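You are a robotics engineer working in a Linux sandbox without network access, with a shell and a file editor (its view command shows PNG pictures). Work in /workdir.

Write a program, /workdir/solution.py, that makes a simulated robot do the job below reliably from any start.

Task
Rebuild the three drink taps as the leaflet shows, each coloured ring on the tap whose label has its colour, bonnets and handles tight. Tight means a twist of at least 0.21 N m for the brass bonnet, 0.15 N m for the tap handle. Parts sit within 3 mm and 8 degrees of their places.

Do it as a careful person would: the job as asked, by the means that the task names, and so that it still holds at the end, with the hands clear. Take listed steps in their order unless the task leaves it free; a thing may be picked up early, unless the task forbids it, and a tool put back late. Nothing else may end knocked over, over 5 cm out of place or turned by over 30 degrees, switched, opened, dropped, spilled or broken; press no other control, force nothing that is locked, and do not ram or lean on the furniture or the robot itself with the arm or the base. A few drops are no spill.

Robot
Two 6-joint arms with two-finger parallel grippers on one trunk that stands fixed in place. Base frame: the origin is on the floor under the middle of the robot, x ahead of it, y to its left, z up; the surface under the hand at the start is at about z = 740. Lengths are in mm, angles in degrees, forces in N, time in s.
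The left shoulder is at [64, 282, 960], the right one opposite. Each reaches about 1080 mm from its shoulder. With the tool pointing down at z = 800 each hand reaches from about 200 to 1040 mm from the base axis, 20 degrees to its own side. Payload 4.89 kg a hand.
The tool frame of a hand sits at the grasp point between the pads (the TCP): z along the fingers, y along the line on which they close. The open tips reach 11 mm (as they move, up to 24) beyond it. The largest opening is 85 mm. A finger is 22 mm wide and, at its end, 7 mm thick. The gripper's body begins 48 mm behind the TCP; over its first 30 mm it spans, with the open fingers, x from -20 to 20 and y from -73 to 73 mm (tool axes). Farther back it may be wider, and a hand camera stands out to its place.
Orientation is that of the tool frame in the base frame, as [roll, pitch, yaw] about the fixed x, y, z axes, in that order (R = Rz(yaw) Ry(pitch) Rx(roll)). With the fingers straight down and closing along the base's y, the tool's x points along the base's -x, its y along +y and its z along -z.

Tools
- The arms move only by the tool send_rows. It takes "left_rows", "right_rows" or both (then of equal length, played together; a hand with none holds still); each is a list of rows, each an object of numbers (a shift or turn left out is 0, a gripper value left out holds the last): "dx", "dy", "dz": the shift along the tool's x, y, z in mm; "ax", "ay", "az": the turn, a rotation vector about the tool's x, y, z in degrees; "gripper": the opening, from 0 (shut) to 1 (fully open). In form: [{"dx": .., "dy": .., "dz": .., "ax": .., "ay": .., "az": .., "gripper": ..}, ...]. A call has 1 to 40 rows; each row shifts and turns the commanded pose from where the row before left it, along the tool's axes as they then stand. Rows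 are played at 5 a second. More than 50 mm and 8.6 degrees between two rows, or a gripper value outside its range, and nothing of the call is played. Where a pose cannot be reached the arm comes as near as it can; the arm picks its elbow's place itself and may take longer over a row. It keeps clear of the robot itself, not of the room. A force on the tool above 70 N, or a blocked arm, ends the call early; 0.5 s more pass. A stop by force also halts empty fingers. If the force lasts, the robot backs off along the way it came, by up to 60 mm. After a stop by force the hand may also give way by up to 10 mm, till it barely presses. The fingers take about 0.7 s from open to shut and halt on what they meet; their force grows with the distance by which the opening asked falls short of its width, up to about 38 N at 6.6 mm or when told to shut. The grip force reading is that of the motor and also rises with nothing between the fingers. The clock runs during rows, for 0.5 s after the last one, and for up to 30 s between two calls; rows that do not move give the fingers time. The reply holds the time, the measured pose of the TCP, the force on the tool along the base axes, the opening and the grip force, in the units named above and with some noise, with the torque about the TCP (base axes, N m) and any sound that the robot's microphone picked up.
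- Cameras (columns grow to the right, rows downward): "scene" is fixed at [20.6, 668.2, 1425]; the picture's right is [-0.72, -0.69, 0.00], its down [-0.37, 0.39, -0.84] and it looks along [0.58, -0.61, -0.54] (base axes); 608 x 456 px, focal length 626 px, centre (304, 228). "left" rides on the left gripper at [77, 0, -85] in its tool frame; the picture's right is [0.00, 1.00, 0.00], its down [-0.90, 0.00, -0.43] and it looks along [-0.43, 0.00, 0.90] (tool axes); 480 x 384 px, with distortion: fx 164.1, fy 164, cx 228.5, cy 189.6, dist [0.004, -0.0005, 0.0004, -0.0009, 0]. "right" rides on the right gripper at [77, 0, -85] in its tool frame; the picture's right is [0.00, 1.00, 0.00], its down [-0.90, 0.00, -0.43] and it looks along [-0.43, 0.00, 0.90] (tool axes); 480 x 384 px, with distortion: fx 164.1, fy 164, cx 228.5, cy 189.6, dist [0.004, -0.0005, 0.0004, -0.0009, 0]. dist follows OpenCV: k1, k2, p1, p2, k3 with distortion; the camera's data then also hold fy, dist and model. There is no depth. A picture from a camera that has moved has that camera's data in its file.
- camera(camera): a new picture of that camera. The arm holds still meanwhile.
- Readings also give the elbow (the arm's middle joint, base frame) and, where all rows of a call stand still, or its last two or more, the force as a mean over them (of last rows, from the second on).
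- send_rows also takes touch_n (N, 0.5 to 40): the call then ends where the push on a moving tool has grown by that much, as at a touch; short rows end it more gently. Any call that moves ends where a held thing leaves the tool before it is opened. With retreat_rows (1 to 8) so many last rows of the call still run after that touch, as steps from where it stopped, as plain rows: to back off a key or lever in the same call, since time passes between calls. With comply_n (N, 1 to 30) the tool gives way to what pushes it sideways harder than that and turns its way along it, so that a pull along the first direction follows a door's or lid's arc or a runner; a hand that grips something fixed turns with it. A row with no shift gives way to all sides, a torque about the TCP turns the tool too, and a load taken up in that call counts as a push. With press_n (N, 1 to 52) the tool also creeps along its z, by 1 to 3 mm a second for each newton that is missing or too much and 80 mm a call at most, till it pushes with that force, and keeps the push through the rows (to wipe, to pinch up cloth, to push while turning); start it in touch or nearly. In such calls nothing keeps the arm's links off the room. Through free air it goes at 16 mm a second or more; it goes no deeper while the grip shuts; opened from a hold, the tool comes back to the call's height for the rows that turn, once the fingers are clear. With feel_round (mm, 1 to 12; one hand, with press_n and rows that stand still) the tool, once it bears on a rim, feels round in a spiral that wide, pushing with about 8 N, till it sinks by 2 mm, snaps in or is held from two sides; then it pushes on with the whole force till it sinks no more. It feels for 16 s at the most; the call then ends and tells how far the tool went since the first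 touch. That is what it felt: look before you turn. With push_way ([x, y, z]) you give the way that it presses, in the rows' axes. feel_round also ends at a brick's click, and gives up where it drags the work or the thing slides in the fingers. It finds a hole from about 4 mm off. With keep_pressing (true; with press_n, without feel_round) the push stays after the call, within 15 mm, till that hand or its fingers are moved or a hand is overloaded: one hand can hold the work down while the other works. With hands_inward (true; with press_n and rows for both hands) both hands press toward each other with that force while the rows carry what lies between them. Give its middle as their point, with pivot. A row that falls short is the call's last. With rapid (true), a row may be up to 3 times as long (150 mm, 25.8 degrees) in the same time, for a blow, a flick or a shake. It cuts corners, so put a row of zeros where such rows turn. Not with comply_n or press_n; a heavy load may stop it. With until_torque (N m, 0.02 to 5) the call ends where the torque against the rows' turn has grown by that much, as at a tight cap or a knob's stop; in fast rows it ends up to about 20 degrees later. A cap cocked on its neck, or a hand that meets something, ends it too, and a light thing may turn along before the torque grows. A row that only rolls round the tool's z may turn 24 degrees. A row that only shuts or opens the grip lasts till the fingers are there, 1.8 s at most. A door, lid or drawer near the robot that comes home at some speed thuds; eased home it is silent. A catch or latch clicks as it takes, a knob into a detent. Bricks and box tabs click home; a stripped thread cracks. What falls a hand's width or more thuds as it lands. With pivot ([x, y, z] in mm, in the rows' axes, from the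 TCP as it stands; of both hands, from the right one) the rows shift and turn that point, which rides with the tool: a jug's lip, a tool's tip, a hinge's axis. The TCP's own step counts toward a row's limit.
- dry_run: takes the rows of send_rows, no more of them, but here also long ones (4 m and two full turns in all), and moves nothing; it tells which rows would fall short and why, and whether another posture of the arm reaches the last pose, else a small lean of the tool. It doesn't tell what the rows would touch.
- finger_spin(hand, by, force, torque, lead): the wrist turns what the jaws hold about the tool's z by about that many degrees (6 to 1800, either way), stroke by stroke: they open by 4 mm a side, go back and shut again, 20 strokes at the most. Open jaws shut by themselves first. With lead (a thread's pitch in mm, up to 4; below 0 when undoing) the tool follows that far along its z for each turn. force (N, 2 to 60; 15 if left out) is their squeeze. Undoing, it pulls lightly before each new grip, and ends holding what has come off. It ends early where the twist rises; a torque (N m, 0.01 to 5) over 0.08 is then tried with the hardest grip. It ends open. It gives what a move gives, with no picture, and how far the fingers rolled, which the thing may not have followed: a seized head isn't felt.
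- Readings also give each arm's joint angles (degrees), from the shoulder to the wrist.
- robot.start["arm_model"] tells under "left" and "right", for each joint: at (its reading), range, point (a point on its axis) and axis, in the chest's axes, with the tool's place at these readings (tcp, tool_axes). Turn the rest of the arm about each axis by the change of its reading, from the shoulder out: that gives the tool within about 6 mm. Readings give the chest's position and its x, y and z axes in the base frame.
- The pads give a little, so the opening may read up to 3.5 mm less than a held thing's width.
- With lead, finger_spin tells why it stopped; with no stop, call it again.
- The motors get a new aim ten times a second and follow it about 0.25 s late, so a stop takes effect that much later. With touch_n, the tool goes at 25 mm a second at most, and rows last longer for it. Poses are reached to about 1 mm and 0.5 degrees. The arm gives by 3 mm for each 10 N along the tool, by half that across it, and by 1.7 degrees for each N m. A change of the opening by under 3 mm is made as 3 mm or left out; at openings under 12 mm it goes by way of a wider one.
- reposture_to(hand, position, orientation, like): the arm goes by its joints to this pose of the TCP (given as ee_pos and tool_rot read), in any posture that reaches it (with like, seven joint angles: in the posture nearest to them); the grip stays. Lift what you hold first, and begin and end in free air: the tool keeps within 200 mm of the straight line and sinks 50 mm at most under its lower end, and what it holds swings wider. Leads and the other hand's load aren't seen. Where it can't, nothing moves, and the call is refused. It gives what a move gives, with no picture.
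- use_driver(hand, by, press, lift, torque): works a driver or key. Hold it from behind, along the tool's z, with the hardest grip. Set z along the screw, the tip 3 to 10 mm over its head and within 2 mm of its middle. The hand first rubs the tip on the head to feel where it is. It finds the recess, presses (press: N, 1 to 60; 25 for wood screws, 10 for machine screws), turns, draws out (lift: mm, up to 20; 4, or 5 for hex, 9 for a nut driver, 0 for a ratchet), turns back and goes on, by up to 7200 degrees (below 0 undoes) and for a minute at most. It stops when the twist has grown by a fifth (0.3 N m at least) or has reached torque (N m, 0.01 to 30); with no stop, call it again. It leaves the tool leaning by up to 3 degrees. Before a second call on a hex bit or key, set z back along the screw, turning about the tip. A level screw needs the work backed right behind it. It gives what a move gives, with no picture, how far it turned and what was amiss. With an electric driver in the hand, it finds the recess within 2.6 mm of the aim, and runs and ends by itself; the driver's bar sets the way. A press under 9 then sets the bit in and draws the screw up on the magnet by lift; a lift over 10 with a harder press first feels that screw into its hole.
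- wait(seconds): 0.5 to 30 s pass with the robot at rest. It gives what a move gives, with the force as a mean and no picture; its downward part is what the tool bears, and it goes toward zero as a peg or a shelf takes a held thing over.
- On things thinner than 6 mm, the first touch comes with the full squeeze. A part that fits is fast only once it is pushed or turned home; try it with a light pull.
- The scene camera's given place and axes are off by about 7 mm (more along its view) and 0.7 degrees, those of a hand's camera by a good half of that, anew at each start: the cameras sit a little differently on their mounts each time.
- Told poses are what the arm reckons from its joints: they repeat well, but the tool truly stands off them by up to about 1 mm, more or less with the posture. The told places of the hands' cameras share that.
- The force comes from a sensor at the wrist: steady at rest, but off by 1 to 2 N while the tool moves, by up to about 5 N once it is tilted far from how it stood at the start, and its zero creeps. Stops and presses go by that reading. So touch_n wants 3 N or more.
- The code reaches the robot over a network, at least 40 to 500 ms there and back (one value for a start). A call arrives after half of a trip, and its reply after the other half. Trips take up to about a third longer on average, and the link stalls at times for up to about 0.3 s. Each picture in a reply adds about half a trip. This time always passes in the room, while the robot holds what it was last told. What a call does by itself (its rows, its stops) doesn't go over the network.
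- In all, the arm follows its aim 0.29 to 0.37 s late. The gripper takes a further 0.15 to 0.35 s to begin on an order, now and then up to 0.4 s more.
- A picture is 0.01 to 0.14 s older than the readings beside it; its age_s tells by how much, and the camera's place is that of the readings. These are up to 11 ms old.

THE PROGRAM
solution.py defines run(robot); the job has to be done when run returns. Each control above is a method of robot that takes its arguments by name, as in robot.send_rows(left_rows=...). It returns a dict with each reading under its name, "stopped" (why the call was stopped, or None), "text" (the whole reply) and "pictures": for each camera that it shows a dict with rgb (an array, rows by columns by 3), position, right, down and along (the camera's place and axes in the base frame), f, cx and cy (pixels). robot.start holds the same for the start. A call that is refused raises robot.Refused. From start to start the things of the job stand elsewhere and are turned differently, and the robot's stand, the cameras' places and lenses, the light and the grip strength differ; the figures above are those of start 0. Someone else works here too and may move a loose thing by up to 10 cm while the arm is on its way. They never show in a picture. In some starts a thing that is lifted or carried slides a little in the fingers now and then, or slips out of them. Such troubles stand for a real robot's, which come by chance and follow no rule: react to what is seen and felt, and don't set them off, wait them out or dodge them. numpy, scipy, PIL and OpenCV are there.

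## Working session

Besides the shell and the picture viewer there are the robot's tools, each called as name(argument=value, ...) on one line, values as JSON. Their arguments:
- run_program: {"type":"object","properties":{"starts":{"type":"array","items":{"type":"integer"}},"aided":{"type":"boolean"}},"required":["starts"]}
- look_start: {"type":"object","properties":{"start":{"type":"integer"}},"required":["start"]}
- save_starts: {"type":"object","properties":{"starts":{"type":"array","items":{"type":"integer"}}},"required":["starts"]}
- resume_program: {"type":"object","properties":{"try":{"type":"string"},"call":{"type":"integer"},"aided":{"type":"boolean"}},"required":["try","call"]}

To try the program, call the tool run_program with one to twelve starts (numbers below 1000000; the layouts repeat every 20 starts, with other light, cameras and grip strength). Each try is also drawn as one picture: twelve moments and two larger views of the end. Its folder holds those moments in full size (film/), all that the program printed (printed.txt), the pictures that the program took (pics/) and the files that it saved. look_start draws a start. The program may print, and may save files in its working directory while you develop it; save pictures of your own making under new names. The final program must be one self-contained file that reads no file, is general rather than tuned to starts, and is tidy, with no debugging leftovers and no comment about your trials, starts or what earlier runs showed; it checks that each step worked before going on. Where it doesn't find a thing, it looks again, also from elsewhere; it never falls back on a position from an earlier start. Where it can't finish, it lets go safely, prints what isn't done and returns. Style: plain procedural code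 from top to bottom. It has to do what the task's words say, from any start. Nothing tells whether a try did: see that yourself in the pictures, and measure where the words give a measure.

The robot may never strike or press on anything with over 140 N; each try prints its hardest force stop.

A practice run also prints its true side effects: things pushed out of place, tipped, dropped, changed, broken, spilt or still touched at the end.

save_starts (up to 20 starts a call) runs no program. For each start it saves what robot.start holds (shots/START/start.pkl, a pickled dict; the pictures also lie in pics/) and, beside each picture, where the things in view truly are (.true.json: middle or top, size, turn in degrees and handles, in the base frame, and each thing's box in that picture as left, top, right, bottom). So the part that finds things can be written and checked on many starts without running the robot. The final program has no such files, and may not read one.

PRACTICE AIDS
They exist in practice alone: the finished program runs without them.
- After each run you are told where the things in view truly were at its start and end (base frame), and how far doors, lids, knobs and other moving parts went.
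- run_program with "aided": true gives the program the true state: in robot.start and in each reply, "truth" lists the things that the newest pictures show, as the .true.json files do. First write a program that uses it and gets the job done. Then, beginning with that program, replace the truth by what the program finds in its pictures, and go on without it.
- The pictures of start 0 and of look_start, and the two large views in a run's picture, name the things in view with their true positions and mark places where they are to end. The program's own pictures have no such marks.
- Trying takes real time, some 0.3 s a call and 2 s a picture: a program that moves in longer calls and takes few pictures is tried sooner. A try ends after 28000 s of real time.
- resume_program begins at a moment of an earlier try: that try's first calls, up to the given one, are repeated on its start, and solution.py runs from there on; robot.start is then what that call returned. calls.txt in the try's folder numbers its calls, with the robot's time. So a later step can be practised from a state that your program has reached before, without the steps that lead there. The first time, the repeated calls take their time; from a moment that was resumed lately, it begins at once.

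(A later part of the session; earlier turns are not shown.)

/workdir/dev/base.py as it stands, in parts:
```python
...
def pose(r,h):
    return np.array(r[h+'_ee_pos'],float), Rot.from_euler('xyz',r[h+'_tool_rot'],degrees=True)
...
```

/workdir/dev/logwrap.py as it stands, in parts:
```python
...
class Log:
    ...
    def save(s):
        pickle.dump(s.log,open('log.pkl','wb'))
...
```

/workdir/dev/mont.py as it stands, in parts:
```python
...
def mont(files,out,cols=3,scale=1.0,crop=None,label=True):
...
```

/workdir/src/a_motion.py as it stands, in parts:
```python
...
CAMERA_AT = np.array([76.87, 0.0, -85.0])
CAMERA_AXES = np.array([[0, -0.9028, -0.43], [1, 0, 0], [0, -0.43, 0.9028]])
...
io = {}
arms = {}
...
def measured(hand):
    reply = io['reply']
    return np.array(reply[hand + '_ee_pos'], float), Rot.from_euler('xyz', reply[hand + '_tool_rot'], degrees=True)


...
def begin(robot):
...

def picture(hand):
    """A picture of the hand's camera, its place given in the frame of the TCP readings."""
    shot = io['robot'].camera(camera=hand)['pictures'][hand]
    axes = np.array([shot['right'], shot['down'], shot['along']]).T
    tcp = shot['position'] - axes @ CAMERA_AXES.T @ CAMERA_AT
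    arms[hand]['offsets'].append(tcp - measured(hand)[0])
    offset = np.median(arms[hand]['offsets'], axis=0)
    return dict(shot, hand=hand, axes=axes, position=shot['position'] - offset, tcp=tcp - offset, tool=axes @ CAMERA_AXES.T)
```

```bash
cd /workdir && cat dev/geo.py && cat dev/ba1.py && cat dev/top.py && cat dev/mont.py && cat dev/show.sh && ls runs runs/019_start101 v | head -100
```

```text
import pickle,numpy as np,sys,cv2
from scipy.spatial.transform import Rotation as Rot
from scipy.optimize import least_squares
from scipy.ndimage import map_coordinates
sys.path.insert(0,'/workdir/dev')
from mont import mont
def cam(p,m):
    R=np.array([p['right'],p['down'],p['along']]).T
    return p['position']+R@m[3:6], R@Rot.from_rotvec(m[:3],degrees=True).as_matrix()
def proj(p,m,P):
    C,R=cam(p,m); d=(np.asarray(P,float)-C)@R
    x,y=d[...,0]/d[...,2],d[...,1]/d[...,2]
    k1,k2,p1,p2,k3=p.get('dist',np.zeros(5)); r=x*x+y*y
    s=1+k1*r+k2*r*r
    fs=1+(m[6] if len(m)>6 else 0)/100
    cx,cy=(m[7:9] if len(m)>7 else (0,0))
    return np.stack([p['cx']+cx+fs*p['f']*(x*s+2*p1*x*y+p2*(r+2*x*x)),p['cy']+cy+fs*p.get('fy',p['f'])*(y*s+p1*(r+2*y*y)+2*p2*x*y)],-1)
def ortho(p,m,z,o,yaw,xr,yr,s):
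    X,Y=np.meshgrid(np.arange(xr[0],xr[1],1/s),np.arange(yr[1],yr[0],-1/s))
    c,sn=np.cos(np.radians(yaw)),np.sin(np.radians(yaw))
    P=np.stack([o[0]+c*X-sn*Y,o[1]+sn*X+c*Y,0*X+z],-1)
    uv=proj(p,m,P).astype(np.float32)
    return cv2.remap(p['rgb'],uv[...,0],uv[...,1],cv2.INTER_CUBIC)
def edges(img,uv,n,rng):
    t=np.arange(-rng,rng+.01,.25)
    tan=np.stack([-n[:,1],n[:,0]],1)
    prof=0
    for k in (-.7,0,.7):
        q=(uv+k*tan)[:,None]+t[None,:,None]*n[:,None]
        prof=prof+cv2.remap(img,q[...,0].astype(np.float32),q[...,1].astype(np.float32),cv2.INTER_LINEAR)/3
    g=np.linalg.norm(prof[:,4:]-prof[:,:-4],axis=2); t=t[2:-2]
    w=g*np.exp(-.5*(t/(rng*.9))**2)
    i=np.clip(w.argmax(1),2,len(t)-3); a=np.arange(len(i))
    y0,y1,y2=g[a,i-2],g[a,i],g[a,i+2]
    off=np.clip(.5*(y0-y2)/np.minimum(y0-2*y1+y2,-1e-6),-1,1)*.5
    return t[i]+off,y1
from geo import *
log=pickle.load(open('/workdir/runs/003_start0/log.pkl','rb'))
idx=[3,6,8,10,14,16,18,21,23,25,27,29,31]
V=[log[i][2]['pictures']['left'] for i in idx]
I=[cv2.GaussianBlur(p['rgb'].astype(np.float32),(0,0),.6) for p in V]
names='rx ry rz tx ty tz f cx cy X Y yaw lw ly0 ly1 lz lp ty0 tz0 tp R r'.split()
x=np.array([0,0,0,0,0,0,0,0,0,653,103,-86,37,-78,-56,743,90,-20,852,90,11.5,7.])
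def model(x):
    d=dict(zip(names,x)); P=[];T=[];K=[]
    for c in (-1,0,1):
        for s in np.linspace(-.85,.85,10):
            for y in (d['ly0'],d['ly1']): P.append([c*d['lp']+s*d['lw'],y,d['lz']]);T.append([1,0,0]);K.append(0 if y==d['ly0'] else 1)
        for s in np.linspace(.2,.8,4):
            for e in (-1,1): P.append([c*d['lp']+e*d['lw'],d['ly0']+s*(d['ly1']-d['ly0']),d['lz']]);T.append([0,1,0]);K.append(2)
        for k,r in ((3,d['R']),(4,d['r'])):
            for a in np.arange(24)*np.pi/12: P.append([c*d['tp']+r*np.cos(a),d['ty0']+r*np.sin(a),d['tz0']]);T.append([-np.sin(a),np.cos(a),0]);K.append(k)
    R=Rot.from_euler('z',d['yaw'],degrees=True)
    return R.apply(P)+[d['X'],d['Y'],0],R.apply(T),np.array(K)
def solve(x,free,rng,use=(0,1,2,3,4)):
    P,T,K=model(x); obs=[]
    for p,im in zip(V,I):
        uv=proj(p,x[:9],P); t=proj(p,x[:9],P+.1*T)-uv; n=np.stack([-t[:,1],t[:,0]],1); n/=np.linalg.norm(n,axis=1)[:,None]
        o,g=edges(im,uv,n,rng); ok=(g>12)&(uv.min(1)>5)&(uv[:,0]<475)&(uv[:,1]<220)&np.isin(K,use)
        obs.append((ok,uv+o[:,None]*n,n))
    fi=[names.index(f) for f in free.split()]
    def res(v,split=False):
        y=x.copy(); y[fi]=v; P,_,_=model(y)
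        r=[((proj(p,y[:9],P)-q)*n).sum(1)[ok] for p,(ok,q,n) in zip(V,obs)]
        return r if split else np.concatenate(r)
    s=least_squares(res,x[fi],loss='cauchy',f_scale=rng*.12)
    r=res(s.x,True); x=x.copy(); x[fi]=s.x
    print(rng,np.round([np.median(abs(a)) for a in r],2),{n:round(float(v),2) for n,v in zip(names,x)})
    return x
# start: neck centres clicked roughly
x[3:6]=[4,3,0]
best=None
R=np.array([V[0]['right'],V[0]['down'],V[0]['along']])
x[3:6]=R@np.array([-3.5,-4.5,-5])
for r in (6,5,4,3): x=solve(x,'rx ry rz tx ty tz X Y yaw ty0',r)
for r in (3,2,2,2): x=solve(x,'rx ry rz tx ty tz X Y yaw ty0 lw ly0 lz lp tp R r',r)
for r in (2,2): x=solve(x,'rx ry rz tx ty tz X Y yaw ty0 lw ly0 lz lp tp R r f cx cy',r)
np.save('x0.npy',x)
ims=[]
for p in [V[0],V[3],V[8],V[12]]:
    ims.append(ortho(p,x[:9],x[15],x[9:11],x[11],(-160,160),(-100,60),2.5)[:,:,::-1].copy())
for p in [V[0],V[3]]:
    ims.append(ortho(p,x[:9],852,x[9:11],x[11],(-160,160),(-100,60),2.5)[:,:,::-1].copy())
mont(ims,'/workdir/v/m.png',2)
from geo import *
import json,glob
def things(s):
    T={}
    for f in glob.glob(f'/workdir/shots/{s}/pics/*.true.json'):
        for t in json.load(open(f))['things']: T[(t['name'],tuple(t['centre']))]=t
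    return list(T.values())
if __name__=='__main__':
  for g in range(2):
    ims=[]
    for s in range(10*g,10*g+10):
        st=pickle.load(open(f'/workdir/shots/{s}/start.pkl','rb'))
        m=np.zeros(6)
        # base x up, y left
        a=[ortho(st['pictures'][h],m,740,(0,0),-90,(-620,520),(250,1050),.42)[:,:,::-1].copy() for h in('left','right')]
        im=a[0].copy(); k=int((620-40)*.42); im[:,k:]=a[1][:,k:]
        for t in things(s):
            x,y,_=t['centre']; u,v=int((620-y)*.42),int((1050-x)*.42)
            if 'head' in t['name']:
                c,n=np.cos(np.radians(t['yaw'])),np.sin(np.radians(t['yaw']))
                P=np.array([[x+c*i*145-n*j*80,y+n*i*145+c*j*80] for i,j in((-1,-1),(1,-1),(1,1),(-1,1))])
                cv2.polylines(im,[np.c_[(620-P[:,1])*.42,(1050-P[:,0])*.42].astype(np.int32)],True,(0,255,0))
            else: cv2.circle(im,(u,v),9,(255,0,255) if np.hypot(x-60,y-420)<870 else (0,0,255),1)
        cv2.putText(im,str(s),(3,16),0,.6,(0,255,0),2); ims.append(im)
    mont(ims,f'/workdir/v/top{g}.png',4)
import sys,cv2,numpy as np
def mont(files,out,cols=3,scale=1.0,crop=None,label=True):
    ims=[]
    for f in files:
        im=cv2.imread(f) if isinstance(f,str) else f
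        if crop: im=im[crop[1]:crop[3],crop[0]:crop[2]]
        im=cv2.resize(im,None,fx=scale,fy=scale,interpolation=cv2.INTER_CUBIC)
        if label and isinstance(f,str): cv2.putText(im,f.split('/')[-1][:-4],(3,14),0,0.5,(0,255,0),1)
        ims.append(im)
    h=max(i.shape[0] for i in ims);w=max(i.shape[1] for i in ims)
    rows=-(-len(ims)//cols)
    M=np.zeros((rows*h,cols*w,3),np.uint8)
    for k,i in enumerate(ims): M[k//cols*h:k//cols*h+i.shape[0],k%cols*w:k%cols*w+i.shape[1]]=i
    cv2.imwrite(out,M)
if __name__=='__main__':
    a=sys.argv
    crop=None if a[4]=='-' else [int(x) for x in a[4].split(',')]
    mont(a[5:],a[1],int(a[2]),float(a[3]),crop)
sed -E "s/'left_joint angles': \[[^]]*\], //; s/left_//g; s/tap lever/lev/g; s/\.0([],])/\1/g; s/stopped in row/STOP/g; s/\(left hand\)//g; s/the force on the tool changed by as much as was asked.*c /TOUCH /; s/; the commanded pose is now the measured one//; s/left joints allow a turn about the tool's z of/turn/; s/'//g" $1 | cut -c1-${2:-330}
runs:
002_start0
003_start0
004_start0
005_start0
006_start0
007_start0
008_start0
009_start0
010_start0
011_start0
012_start0
013_start0
014_start0
015_start0
016_start0
017_start0
018_start100
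018_start103
019_start101
019_start102
019_start104
019_start106
019_start108
019_start110
019_start111
019_start112
019_start113
019_start116
019_start118
019_start119

runs/019_start101:
calls.txt
film
film.png
log.pkl
pics
printed.txt
solution.py

v:
all_left0.png
all_left1.png
all_right0.png
all_right1.png
all_scene0.png
all_scene1.png
m.png
s0.png
top0.png
top1.png
```

```bash
cd /workdir && cat > dev/data.py <<'EOF'
import pickle,glob,sys,json
sys.path.insert(0,'/workdir/dev')
import numpy as np,cv2
from mont import mont
class FakeRobot:
    def __init__(s,start): s.start=start
def unpack(r):
    r=dict(r)
    if r.get('pictures'): r['pictures']={k:dict(v,rgb=cv2.imdecode(v['rgb'],1) if v['rgb'].ndim<3 else v['rgb']) for k,v in r['pictures'].items()}
    return r
def load(run,S):
    """returns start reply, list of (tag, shot, truth)"""
    log=pickle.load(open(run+'/log.pkl','rb'))
    rb=FakeRobot(unpack(log[0][2])); S.begin(rb); out=[]; tag=None
    for n,kw,r in log[1:]:
        if n=='note': tag=kw[0]; continue
        if n=='camera':
            r=unpack(r); rb.camera=lambda camera,r=r: r
            if kw['camera']=='scene': out.append((tag,r['pictures']['scene'],r.get('truth'))); continue
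            sh=S.picture(kw['camera']); sh['width']=S.io['reply'][kw['camera']+'_width']; out.append((tag,sh,r.get('truth')))
        else: S.io['reply']=r
    return rb.start,out
RUNS=sorted(glob.glob('/workdir/runs/01[89]_start*'),key=lambda s:s[-3:])
def lib(*names):
    import types
    S=types.ModuleType('S')
    for n in names: exec(compile(open(f'/workdir/src/{n}.py').read(),n,'exec'),S.__dict__)
    return S
EOF
python -c "
import sys; sys.path.insert(0,'dev')
from data import *
S=lib('a_motion')
st,P=load(RUNS[1],S)
print([(i,t) for i,(t,s,_) in enumerate(P)])
print(P[0][1].keys()); print(st.keys()); print(P[0][2][0])
mont([s['rgb'][:,:,::-1].copy() for t,s,_ in P[:12]],'v/m.png',4)
mont([s['rgb'][:,:,::-1].copy() for t,s,_ in P[12:]][:20],'v/m2.png',4)
"; cat runs/019_start101/printed.txt
```

```text
[(0, 'survey'), (1, 'survey'), (2, 'survey'), (3, 'survey'), (4, 'survey'), (5, 'hover'), (6, 'hover'), (7, 'hover'), (8, 'hover'), (9, 'park'), (10, 'survey'), (11, 'survey'), (12, 'calib'), (13, 'calib'), (14, 'calib'), (15, 'calib'), (16, 'calib'), (17, 'calib'), (18, 'calib'), (19, 'calib'), (20, 'calib'), (21, 'calib'), (22, 'rack'), (23, 'rack'), (24, 'rack'), (25, 'lever'), (26, 'hover'), (27, 'near'), (28, 'hover'), (29, 'hover'), (30, 'near'), (31, 'hover')]
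dict_keys(['position', 'right', 'down', 'along', 'f', 'cx', 'cy', 'fy', 'dist', 'model', 'age_s', 'rgb', 'hand', 'axes', 'tcp', 'tool', 'width'])
dict_keys(['stopped', 'time_s', 'left_ee_pos', 'left_tool_rot', 'left_contact_force', 'left_moment', 'left_width', 'left_finger_force', 'left_joint angles', 'left_elbow', 'right_ee_pos', 'right_tool_rot', 'right_contact_force', 'right_moment', 'right_width', 'right_finger_force', 'right_joint angles', 'right_elbow', 'chest position', 'chest axes', 'truth', 'pictures', 'arm_model'])
{'name': 'tap head', 'centre': [584.0, 62.0, 796.0], 'size': [290.0, 160.0, 112.0], 'yaw': -13.0, 'tilt': 0, 'foot_top_z': [740.0, 852.0]}
9 112.5
```

View /workdir/v/m.png

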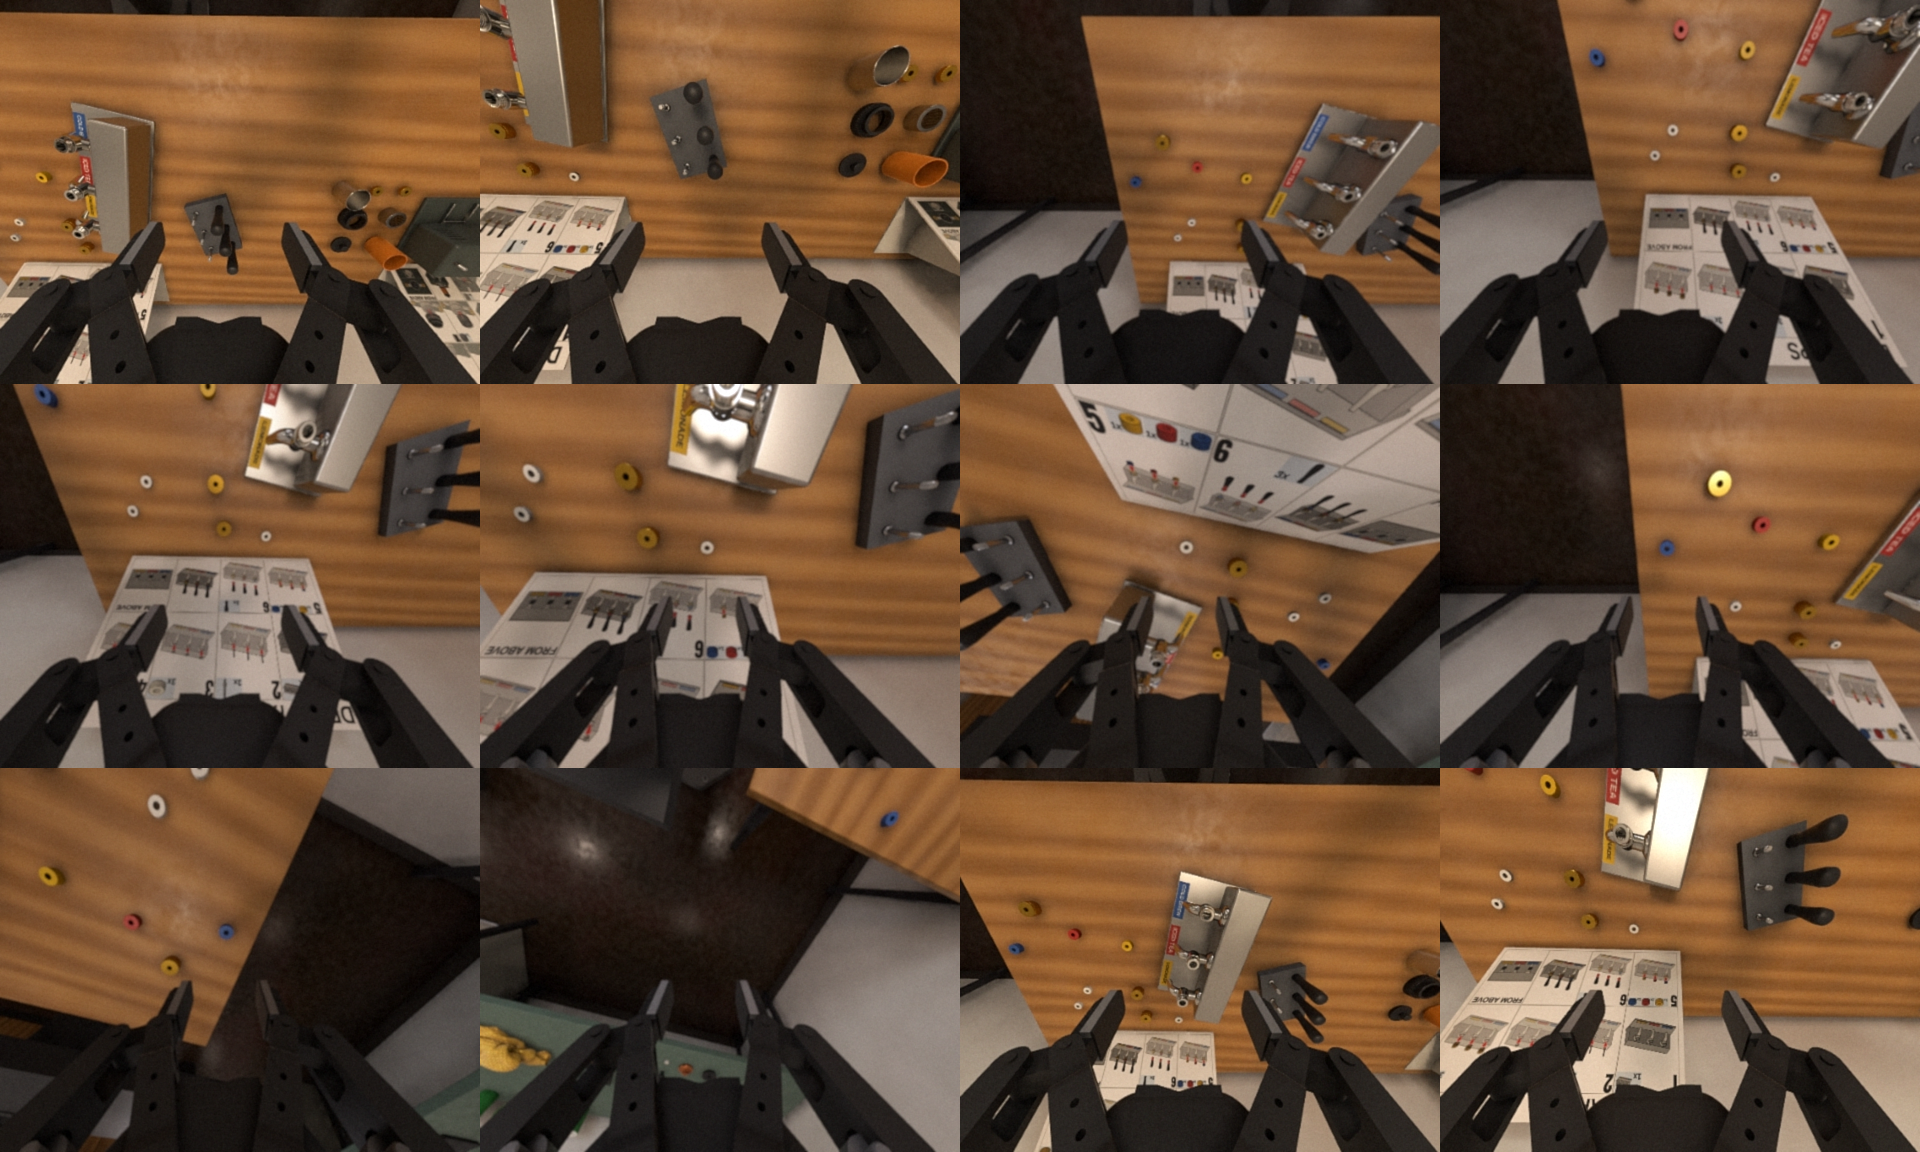

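View /workdir/v/m2.png

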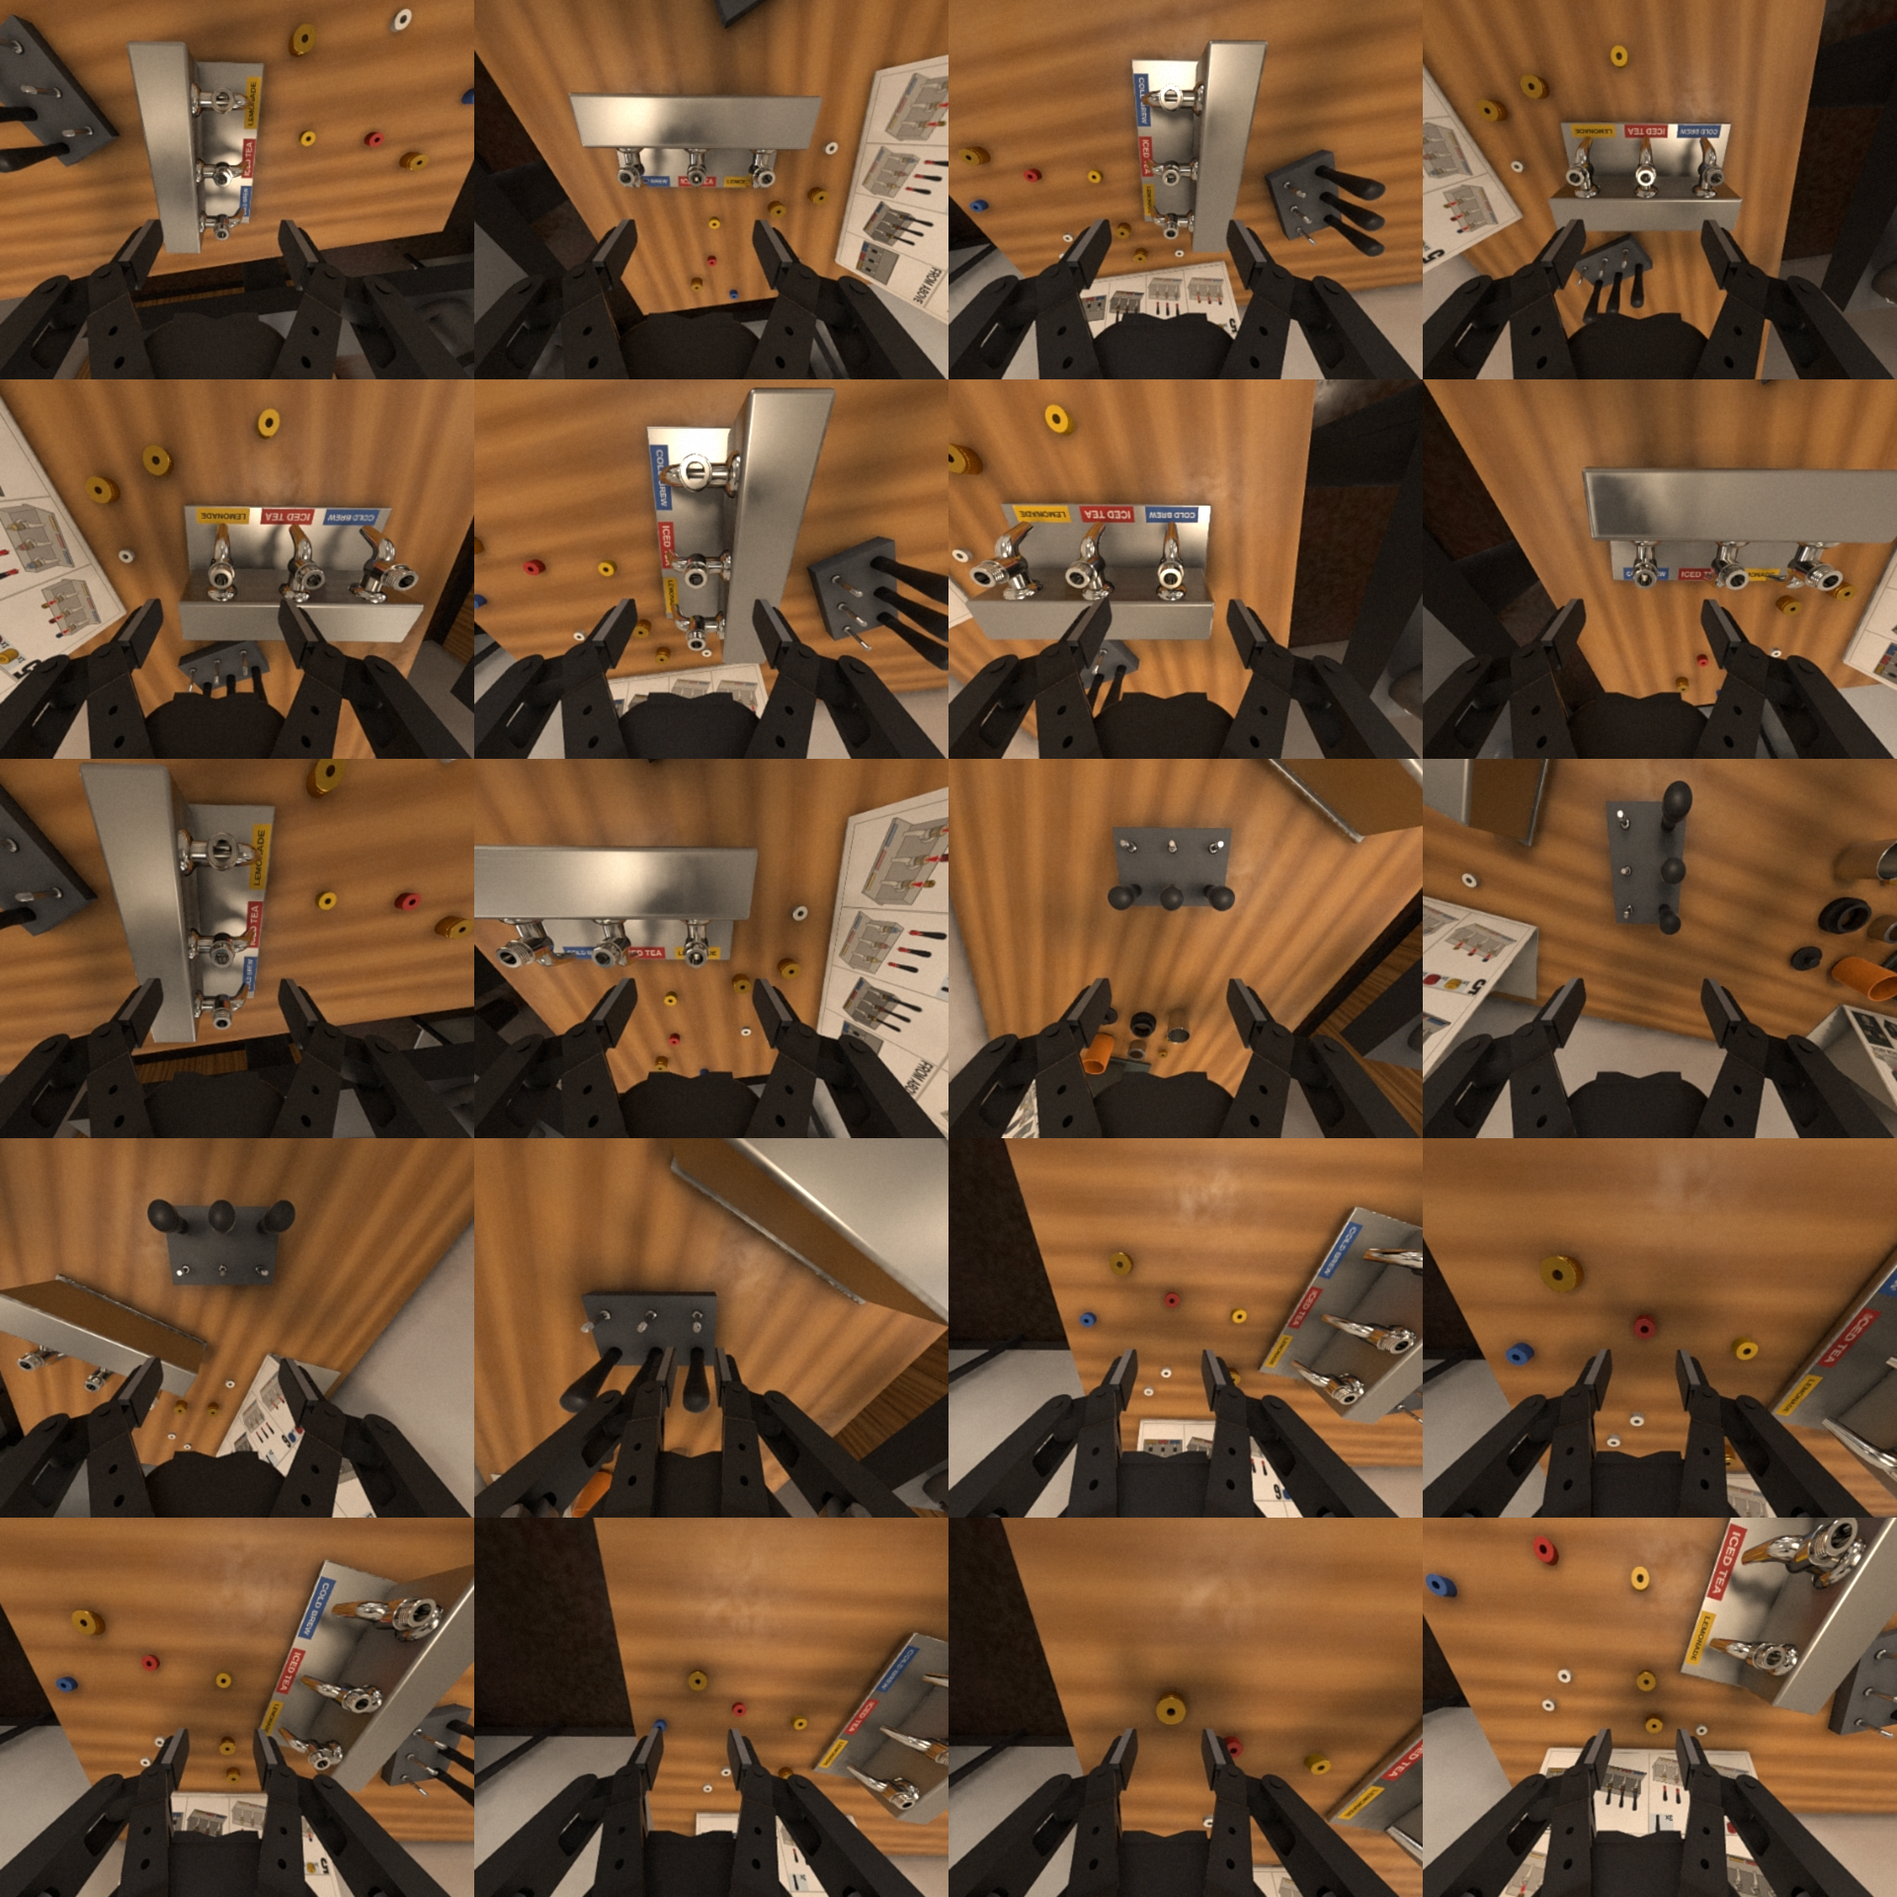

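View /workdir/start0/pics/000_scene.png

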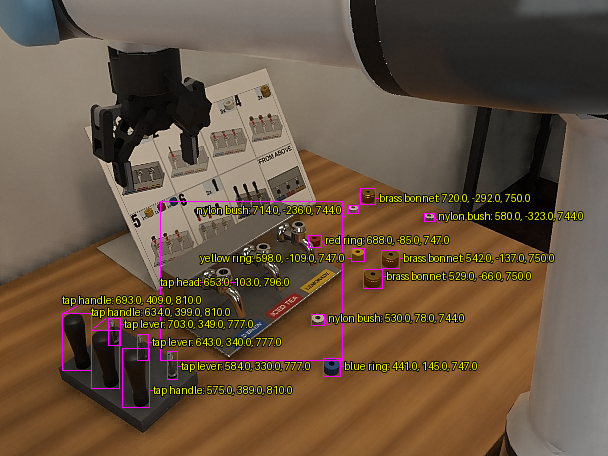

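```bash
cd /workdir && cat > src/b_camera.py <<'EOF'


def camera_pose(shot, mount=None):
    mount = arms[shot['hand']]['mount'] if mount is None else mount
    return shot['position'] + shot['axes'] @ mount[3:], shot['axes'] @ Rot.from_rotvec(mount[:3], degrees=True).as_matrix()


def project(shot, points, mount=None):
    centre, axes = camera_pose(shot, mount)
    d = (np.asarray(points, float) - centre) @ axes
    depth = np.maximum(d[..., 2], 1.0)
    x, y = np.clip(d[..., 0] / depth, -3, 3), np.clip(d[..., 1] / depth, -3, 3)
    k1, k2, p1, p2, k3 = shot['dist']
    r = x * x + y * y
    s = 1 + r * (k1 + r * (k2 + r * k3))
    return np.stack([shot['cx'] + shot['f'] * (x * s + 2 * p1 * x * y + p2 * (r + 2 * x * x)),
                     shot['cy'] + shot['fy'] * (y * s + p1 * (r + 2 * y * y) + 2 * p2 * x * y)], -1)


def sample(image, uv):
    flat = np.asarray(uv, np.float32).reshape(len(uv), -1, 2)
    values = cv2.remap(image, flat[..., 0], flat[..., 1], cv2.INTER_LINEAR)
    return values.reshape(np.shape(uv)[:-1] + image.shape[2:])


def place(pose, points):
    """Points given in the frame (x, y, yaw) of a thing on the table, in the base frame."""
    c, s = np.cos(np.radians(pose[2])), np.sin(np.radians(pose[2]))
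    return np.asarray(points, float) @ np.array([[c, s, 0], [-s, c, 0], [0, 0, 1]]) + [pose[0], pose[1], 0]


def local(pose, points):
    return place((0, 0, -pose[2]), np.asarray(points, float) - [pose[0], pose[1], 0])


def grid(centre, half, step, z):
    x, y = (c + np.arange(-h, h + step / 2, step) for c, h in zip(centre, np.broadcast_to(half, 2)))
    return np.stack(np.broadcast_arrays(x[None, :], y[:, None], z), -1)


def circle(centre, radius, count=24):
    """Points of a level circle, each with its direction along the line."""
    a = np.arange(count) * 2 * np.pi / count
    out = np.c_[np.cos(a), np.sin(a), 0 * a]
    return np.stack([np.asarray(centre, float) + radius * out, np.c_[-out[:, 1], out[:, 0], 0 * a]], 1)


def rectangle(centre, half, spacing=7.0):
    points = []
    for along, side in itertools.product((0, 1), (-1, 1)):
        for s in np.arange(-half[along] + 4, half[along] - 3.9, spacing):
            points.append([np.array(centre, float) + np.eye(3)[along] * s + np.eye(3)[1 - along] * side * half[1 - along],
                           np.eye(3)[along]])
    return np.array(points)


def find_edges(shot, points, ahead, reach, mount=None):
    """Looks across an outline for the nearest strong edge; gives its pixels, the normals and which were found."""
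    uv = project(shot, points, mount)
    along = project(shot, ahead, mount) - uv
    along /= np.linalg.norm(along, axis=1)[:, None] + 1e-9
    normal = np.c_[-along[:, 1], along[:, 0]]
    t = np.arange(-reach - 1, reach + 1.01, 0.25)
    line = uv[:, None] + t[None, :, None] * normal[:, None]
    profile = sum(sample(shot['smooth'], line + k * along[:, None]) for k in (-0.7, 0, 0.7)) / 3
    slope, t = np.linalg.norm(profile[:, 4:] - profile[:, :-4], axis=2), t[2:-2]
    peak = np.zeros(slope.shape, bool)
    peak[:, 2:-2] = (slope[:, 2:-2] >= slope[:, 1:-3]) & (slope[:, 2:-2] >= slope[:, 3:-1])
    best = np.clip((slope * peak * np.exp(-0.5 * (t / (0.9 * reach)) ** 2)).argmax(1), 2, len(t) - 3)
    index = np.arange(len(best))
    before, top, after = (slope[index, best + k] for k in (-2, 0, 2))
    shift = t[best] + 0.5 * np.clip(0.5 * (before - after) / np.minimum(before - 2 * top + after, -1e-6), -1, 1)
    clear = sample(shot['clear'], uv) > 0.99
    return uv + shift[:, None] * normal, normal, clear & peak[index, best] & (top > 0.06 * shot['light']), clear
EOF
cat > /tmp/p.py <<'EOF'
import re
s=open('/workdir/src/a_motion.py').read()
i=s.index('def picture(hand):')
s=s[:i].rstrip('\n')+'\n'
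open('/workdir/src/a_motion.py','w').write(s)
b=open('/workdir/src/b_camera.py').read()
b='''

def picture(hand):
    """A picture of the hand's camera, its place given in the frame of the TCP readings.

    'tone' holds each pixel's redness, yellowness and lightness against the table's wood;
    'clear' marks the pixels that the fingers do not cover."""
    arm = arms[hand]
    shot = io['robot'].camera(camera=hand)['pictures'][hand]
    axes = np.array([shot['right'], shot['down'], shot['along']]).T
    tcp = shot['position'] - axes @ CAMERA_AXES.T @ CAMERA_AT
    arm['offsets'].append(tcp - measured(hand)[0])
    offset = np.median(arm['offsets'], axis=0)
    smooth = cv2.GaussianBlur(shot['rgb'].astype(np.float32), (0, 0), 0.6)
    red, green, blue = np.moveaxis(smooth + 6, 2, 0)
    wooden = (green > 0.5 * red) & (green < 0.82 * red) & (blue < 0.75 * green) & (red > 70)
    if wooden.sum() > 8000 or 'wood' not in arm:
        arm['wood'] = np.median(smooth[wooden], axis=0)
    red, green, blue = np.moveaxis(np.log((smooth + 6) / (arm['wood'] + 6)), 2, 0)
    clear = np.zeros(red.shape, np.float32)
    clear[4:int(shot['cy']) + 14, 4:-4] = 1
    return dict(shot, hand=hand, axes=axes, position=shot['position'] - offset, tcp=tcp - offset, tool=axes @ CAMERA_AXES.T,
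                smooth=smooth, light=arm['wood'][0], clear=clear,
                tone=np.dstack([red - green, (red + green) / 2 - blue, (red + green) / 2]).astype(np.float32))
'''+b
open('/workdir/src/b_camera.py','w').write(b)
EOF
python /tmp/p.py
cat > dev/ba2.py <<'EOF'
from data import *
S=lib('a_motion','b_camera'); globals().update({k:v for k,v in S.__dict__.items() if not k.startswith('__')})
names='rx ry rz tx ty tz X Y yaw lw lh ly lz lp tz0 tp R r'.split()
def model(x):
    d=dict(zip(names,x)); O=[];K=[]
    for c in (-1,0,1):
        o=rectangle((0,0,0),(37,11.8)); o[:,0]*=[d['lw']/37,d['lh']/11.8,1]; o[:,0]+=[c*d['lp'],d['ly'],d['lz']]; O.append(o);K+=[0]*len(o)
        for k,r in ((1,d['R']),(2,d['r'])): O.append(circle((c*d['tp'],0,d['tz0']),r)); K+=[k]*24
    O=np.concatenate(O)
    return place(x[6:9],O[:,0]),place(x[6:9],O[:,0]+.1*O[:,1]),np.array(K)
def solve(V,x,free,rng,use=(0,1,2)):
    P,A,K=model(x); obs=[find_edges(s,P,A,rng,x[:6]) for s in V]
    fi=[names.index(f) for f in free.split()]
    def res(v,split=False):
        y=x.copy(); y[fi]=v; P=model(y)[0]
        r=[((project(s,P,y[:6])-q)*n).sum(1)[ok&np.isin(K,use)] for s,(q,n,ok,_) in zip(V,obs)]
        return r if split else np.concatenate(r)
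    s=least_squares(res,x[fi],loss='cauchy',f_scale=rng*.12)
    x=x.copy(); x[fi]=s.x
    return x,np.median(abs(res(s.x)))
if __name__=='__main__':
  np.set_printoptions(precision=2,suppress=True,linewidth=200); print(names); A=[]
  for run in RUNS:
    st,P=load(run,S); V=[s for t,s,_ in P if t=='calib']
    h=[t for _,_,T in P for t in T if 'head' in t['name']][0]
    c=place((*h['centre'][:2],h['yaw']),[0,-19.3,0])
    x=np.array([0,0,0,0,0,0,c[0],c[1],h['yaw'],37,11.8,-47.1,751.7,90,852,90,10.8,7.]); x0=x.copy()
    for r in (8,6,5,4,3): x,e=solve(V,x,'tx ty tz X Y yaw',r,(0,))
    for r in (3,3,2): x,e=solve(V,x,'rx ry rz tx ty tz X Y yaw',r)
    for r in (2,2,2): x,e=solve(V,x,'rx ry rz tx ty tz X Y yaw lw lh ly lz lp tp R r',r)
    y=x.copy(); y[6:9]-=x0[6:9]; print(run[-3:],y,round(e,2),V[0]['light']); A.append(x)
  np.save('/workdir/dev/cal.npy',A); print(np.median(A,0)[9:])
EOF
cd dev && time python ba2.py
```

```text
['rx', 'ry', 'rz', 'tx', 'ty', 'tz', 'X', 'Y', 'yaw', 'lw', 'lh', 'ly', 'lz', 'lp', 'tz0', 'tp', 'R', 'r']
100 [  0.09   0.21   0.06  -2.96  -1.73  -3.02  -0.92  -0.02  -0.27  36.87  11.94 -47.25 751.94  89.99 852.    90.    11.08   6.76] 0.23 117.69379
101 [ -0.01   0.35  -0.41   3.07  -1.84   0.53  -0.3   -0.2    0.07  36.81  11.7  -46.94 752.67  89.81 852.    90.01  10.99   6.79] 0.22 147.1683
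102 [ -0.36   0.26  -0.14   1.73   3.56  -2.78  -0.32   0.18   0.41  36.81  11.94 -47.2  752.52  89.93 852.    90.12  11.12   6.83] 0.23 145.61795
103 [ -0.12   0.    -0.11   2.38  -1.42  -2.18   0.31   0.22   0.42  36.85  11.99 -47.19 752.29  90.06 852.    89.98  10.96   6.83] 0.23 141.84271
104 [ -0.48   0.14  -0.3    3.07  -1.96   0.06   1.15  -0.56   0.18  36.71  12.01 -47.4  752.67  89.92 852.    89.99  11.24   6.55] 0.28 122.26038
106 [ -0.14  -0.4   -0.38  -1.24  -0.9    4.84  -1.09   0.45   0.16  36.96  11.83 -47.16 752.47  89.94 852.    89.9   11.07   7.03] 0.21 122.43163
108 [ -0.2    0.06   0.22  -2.79  -1.75   3.69  -0.02  -0.05   0.46  36.78  11.72 -47.07 752.18  89.93 852.    89.91  11.     6.59] 0.28 130.5735
110 [ -0.33   0.31  -0.08  -3.5   -4.3    0.21  -0.62   0.28   0.18  36.86  11.65 -46.79 752.09  89.81 852.    90.    11.07   6.78] 0.23 132.1584
111 [ -0.14   0.53  -0.    -0.77   0.95   1.17  -0.2    0.6    0.12  36.9   11.84 -47.03 751.82  89.96 852.    89.96  11.06   6.69] 0.25 161.66081
112 [ -0.37   0.2   -0.26   4.88  -0.69  -9.12   0.6    0.45  -0.38  36.71  11.52 -46.6  752.39  89.87 852.    89.91  10.96   6.68] 0.27 149.82935
113 [ -0.44  -0.16  -0.13   0.86   5.38   2.59   0.22   0.51   0.22  36.67  11.87 -47.09 752.75  89.71 852.    89.8   11.05   6.81] 0.25 149.65353
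116 [ -0.01  -0.09  -0.36  -0.88  -2.75   5.66  -0.16   0.54   0.35  37.13  11.92 -47.03 751.23  90.26 852.    90.07  11.07   7.01] 0.22 140.40906
118 [ -0.49  -0.07  -0.28   3.89   0.89  -5.78  -1.11  -1.02   0.54  36.86  11.87 -47.   751.51  90.04 852.    90.08  11.12   6.9 ] 0.24 112.32636
119 [ -0.05  -0.19  -0.4   -0.28  -2.76   3.06  -0.64   0.65   0.29  36.61  11.86 -47.42 752.25  89.93 852.    89.94  11.31   6.55] 0.26 123.36722
[ 36.83  11.86 -47.08 752.27  89.93 852.    89.98  11.07   6.78]
real	0m36.165s
user	0m57.573s
sys	0m0.691s
```

```bash
cd /workdir/dev && cat > cs.py <<'EOF'
from data import *
S=lib('a_motion','b_camera'); globals().update({k:v for k,v in S.__dict__.items() if not k.startswith('__')})
cal=np.load('cal.npy'); D={}; tiles={}
G={'nylon bush':(748,10.5),'brass bonnet':(761,15.5),'red ring':(754,12),'blue ring':(754,12),'yellow ring':(754,12)}
for run,x in zip(RUNS,cal):
    st,P=load(run,S); arms['left']['mount']=x[:6]
    for tag,s,T in P:
        if s['hand']!='left': continue
        for t in T:
            if t['name'] in G:
                z,R=G[t['name']]; c=[*t['centre'][:2],z]
                uv=project(s,circle(c,(R+4.5)/2)[:,0])
                if sample(s['clear'],uv).min()<1: continue
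                D.setdefault(t['name'],[]).append(np.median(sample(s['tone'],uv),0))
                if tag in('survey','hover'): tiles.setdefault((t['name'],tag),[]).append(sample(s['rgb'],project(s,grid(c,30,1.,z)))[:,:,::-1].copy())
        if tag=='calib':
            for k,n in ((-1,'Lblue'),(0,'Lred'),(1,'Lyellow')):
                uv=project(s,place(x[6:9],grid((90*k,-47),(34,9),2,752))).reshape(-1,2)
                if sample(s['clear'],uv).min()==1: D.setdefault(n,[]).append(np.median(sample(s['tone'],uv),0))
        if tag=='rack':
            Q=[t for t in T if 'lever' in t['name'] or 'handle' in t['name']]
            if len(Q)==6:
                c=np.mean([t['centre'][:2] for t in Q],0); uv=project(s,grid(c,20,2,762)).reshape(-1,2); D.setdefault('rack',[]).append(np.median(sample(s['tone'],uv),0))
        if tag=='survey':
            uv=project(s,grid((400,300),80,10,740)).reshape(-1,2); uv=uv[sample(s['clear'],uv)==1]
            if len(uv): D.setdefault('table',[]).extend(sample(s['tone'],uv))
np.set_printoptions(precision=2,suppress=True,linewidth=200)
for k,v in D.items(): print(k,len(v),*np.percentile(v,[2,10,50,90,98],axis=0).T)
ims=[]; rng=np.random.default_rng(0)
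for k in sorted(tiles):
    v=tiles[k]; ims+=[v[i] for i in rng.choice(len(v),48,replace=len(v)<48)]
mont(ims,'/workdir/v/m.png',24,1.2)
EOF
python cs.py
```

```text
blue ring 119 [-0.71 -0.66 -0.58 -0.46 -0.31] [-1.3  -1.27 -1.18 -1.03 -0.6 ] [-0.78 -0.68 -0.49 -0.27 -0.09]
nylon bush 371 [-0.31 -0.31 -0.29 -0.27 -0.26] [-0.61 -0.59 -0.57 -0.53 -0.5 ] [0.03 0.24 0.45 0.55 0.58]
yellow ring 124 [-0.13 -0.12 -0.1  -0.09 -0.08] [0.17 0.36 0.58 0.75 0.87] [-0.02  0.11  0.34  0.41  0.43]
brass bonnet 303 [-0.3  -0.09 -0.06 -0.04 -0.03] [-0.08  0.43  0.57  0.65  0.69] [-0.29 -0.2  -0.02  0.37  0.72]
table 8092 [-0.11 -0.08 -0.03  0.01  0.03] [-0.29 -0.2  -0.07  0.02  0.05] [-0.26 -0.15  0.06  0.2   0.25]
red ring 122 [-0.29  0.37  0.6   0.68  0.72] [-0.55 -0.2  -0.03  0.02  0.04] [-0.53 -0.42 -0.25 -0.05  0.09]
Lblue 100 [-0.59 -0.53 -0.47 -0.41 -0.32] [-1.15 -1.08 -0.98 -0.84 -0.64] [-0.61 -0.51 -0.31 -0.19 -0.15]
Lred 116 [-0.21  0.01  0.21  0.31  0.4 ] [-0.47 -0.41 -0.24 -0.14 -0.11] [-0.43 -0.33 -0.12 -0.01  0.13]
Lyellow 97 [-0.22 -0.13 -0.11 -0.09 -0.08] [-0.4   0.25  0.45  0.64  0.72] [-0.17 -0.04  0.17  0.28  0.3 ]
rack 42 [-0.34 -0.33 -0.32 -0.32 -0.31] [-0.71 -0.68 -0.66 -0.64 -0.64] [-0.62 -0.57 -0.41 -0.34 -0.33]
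```

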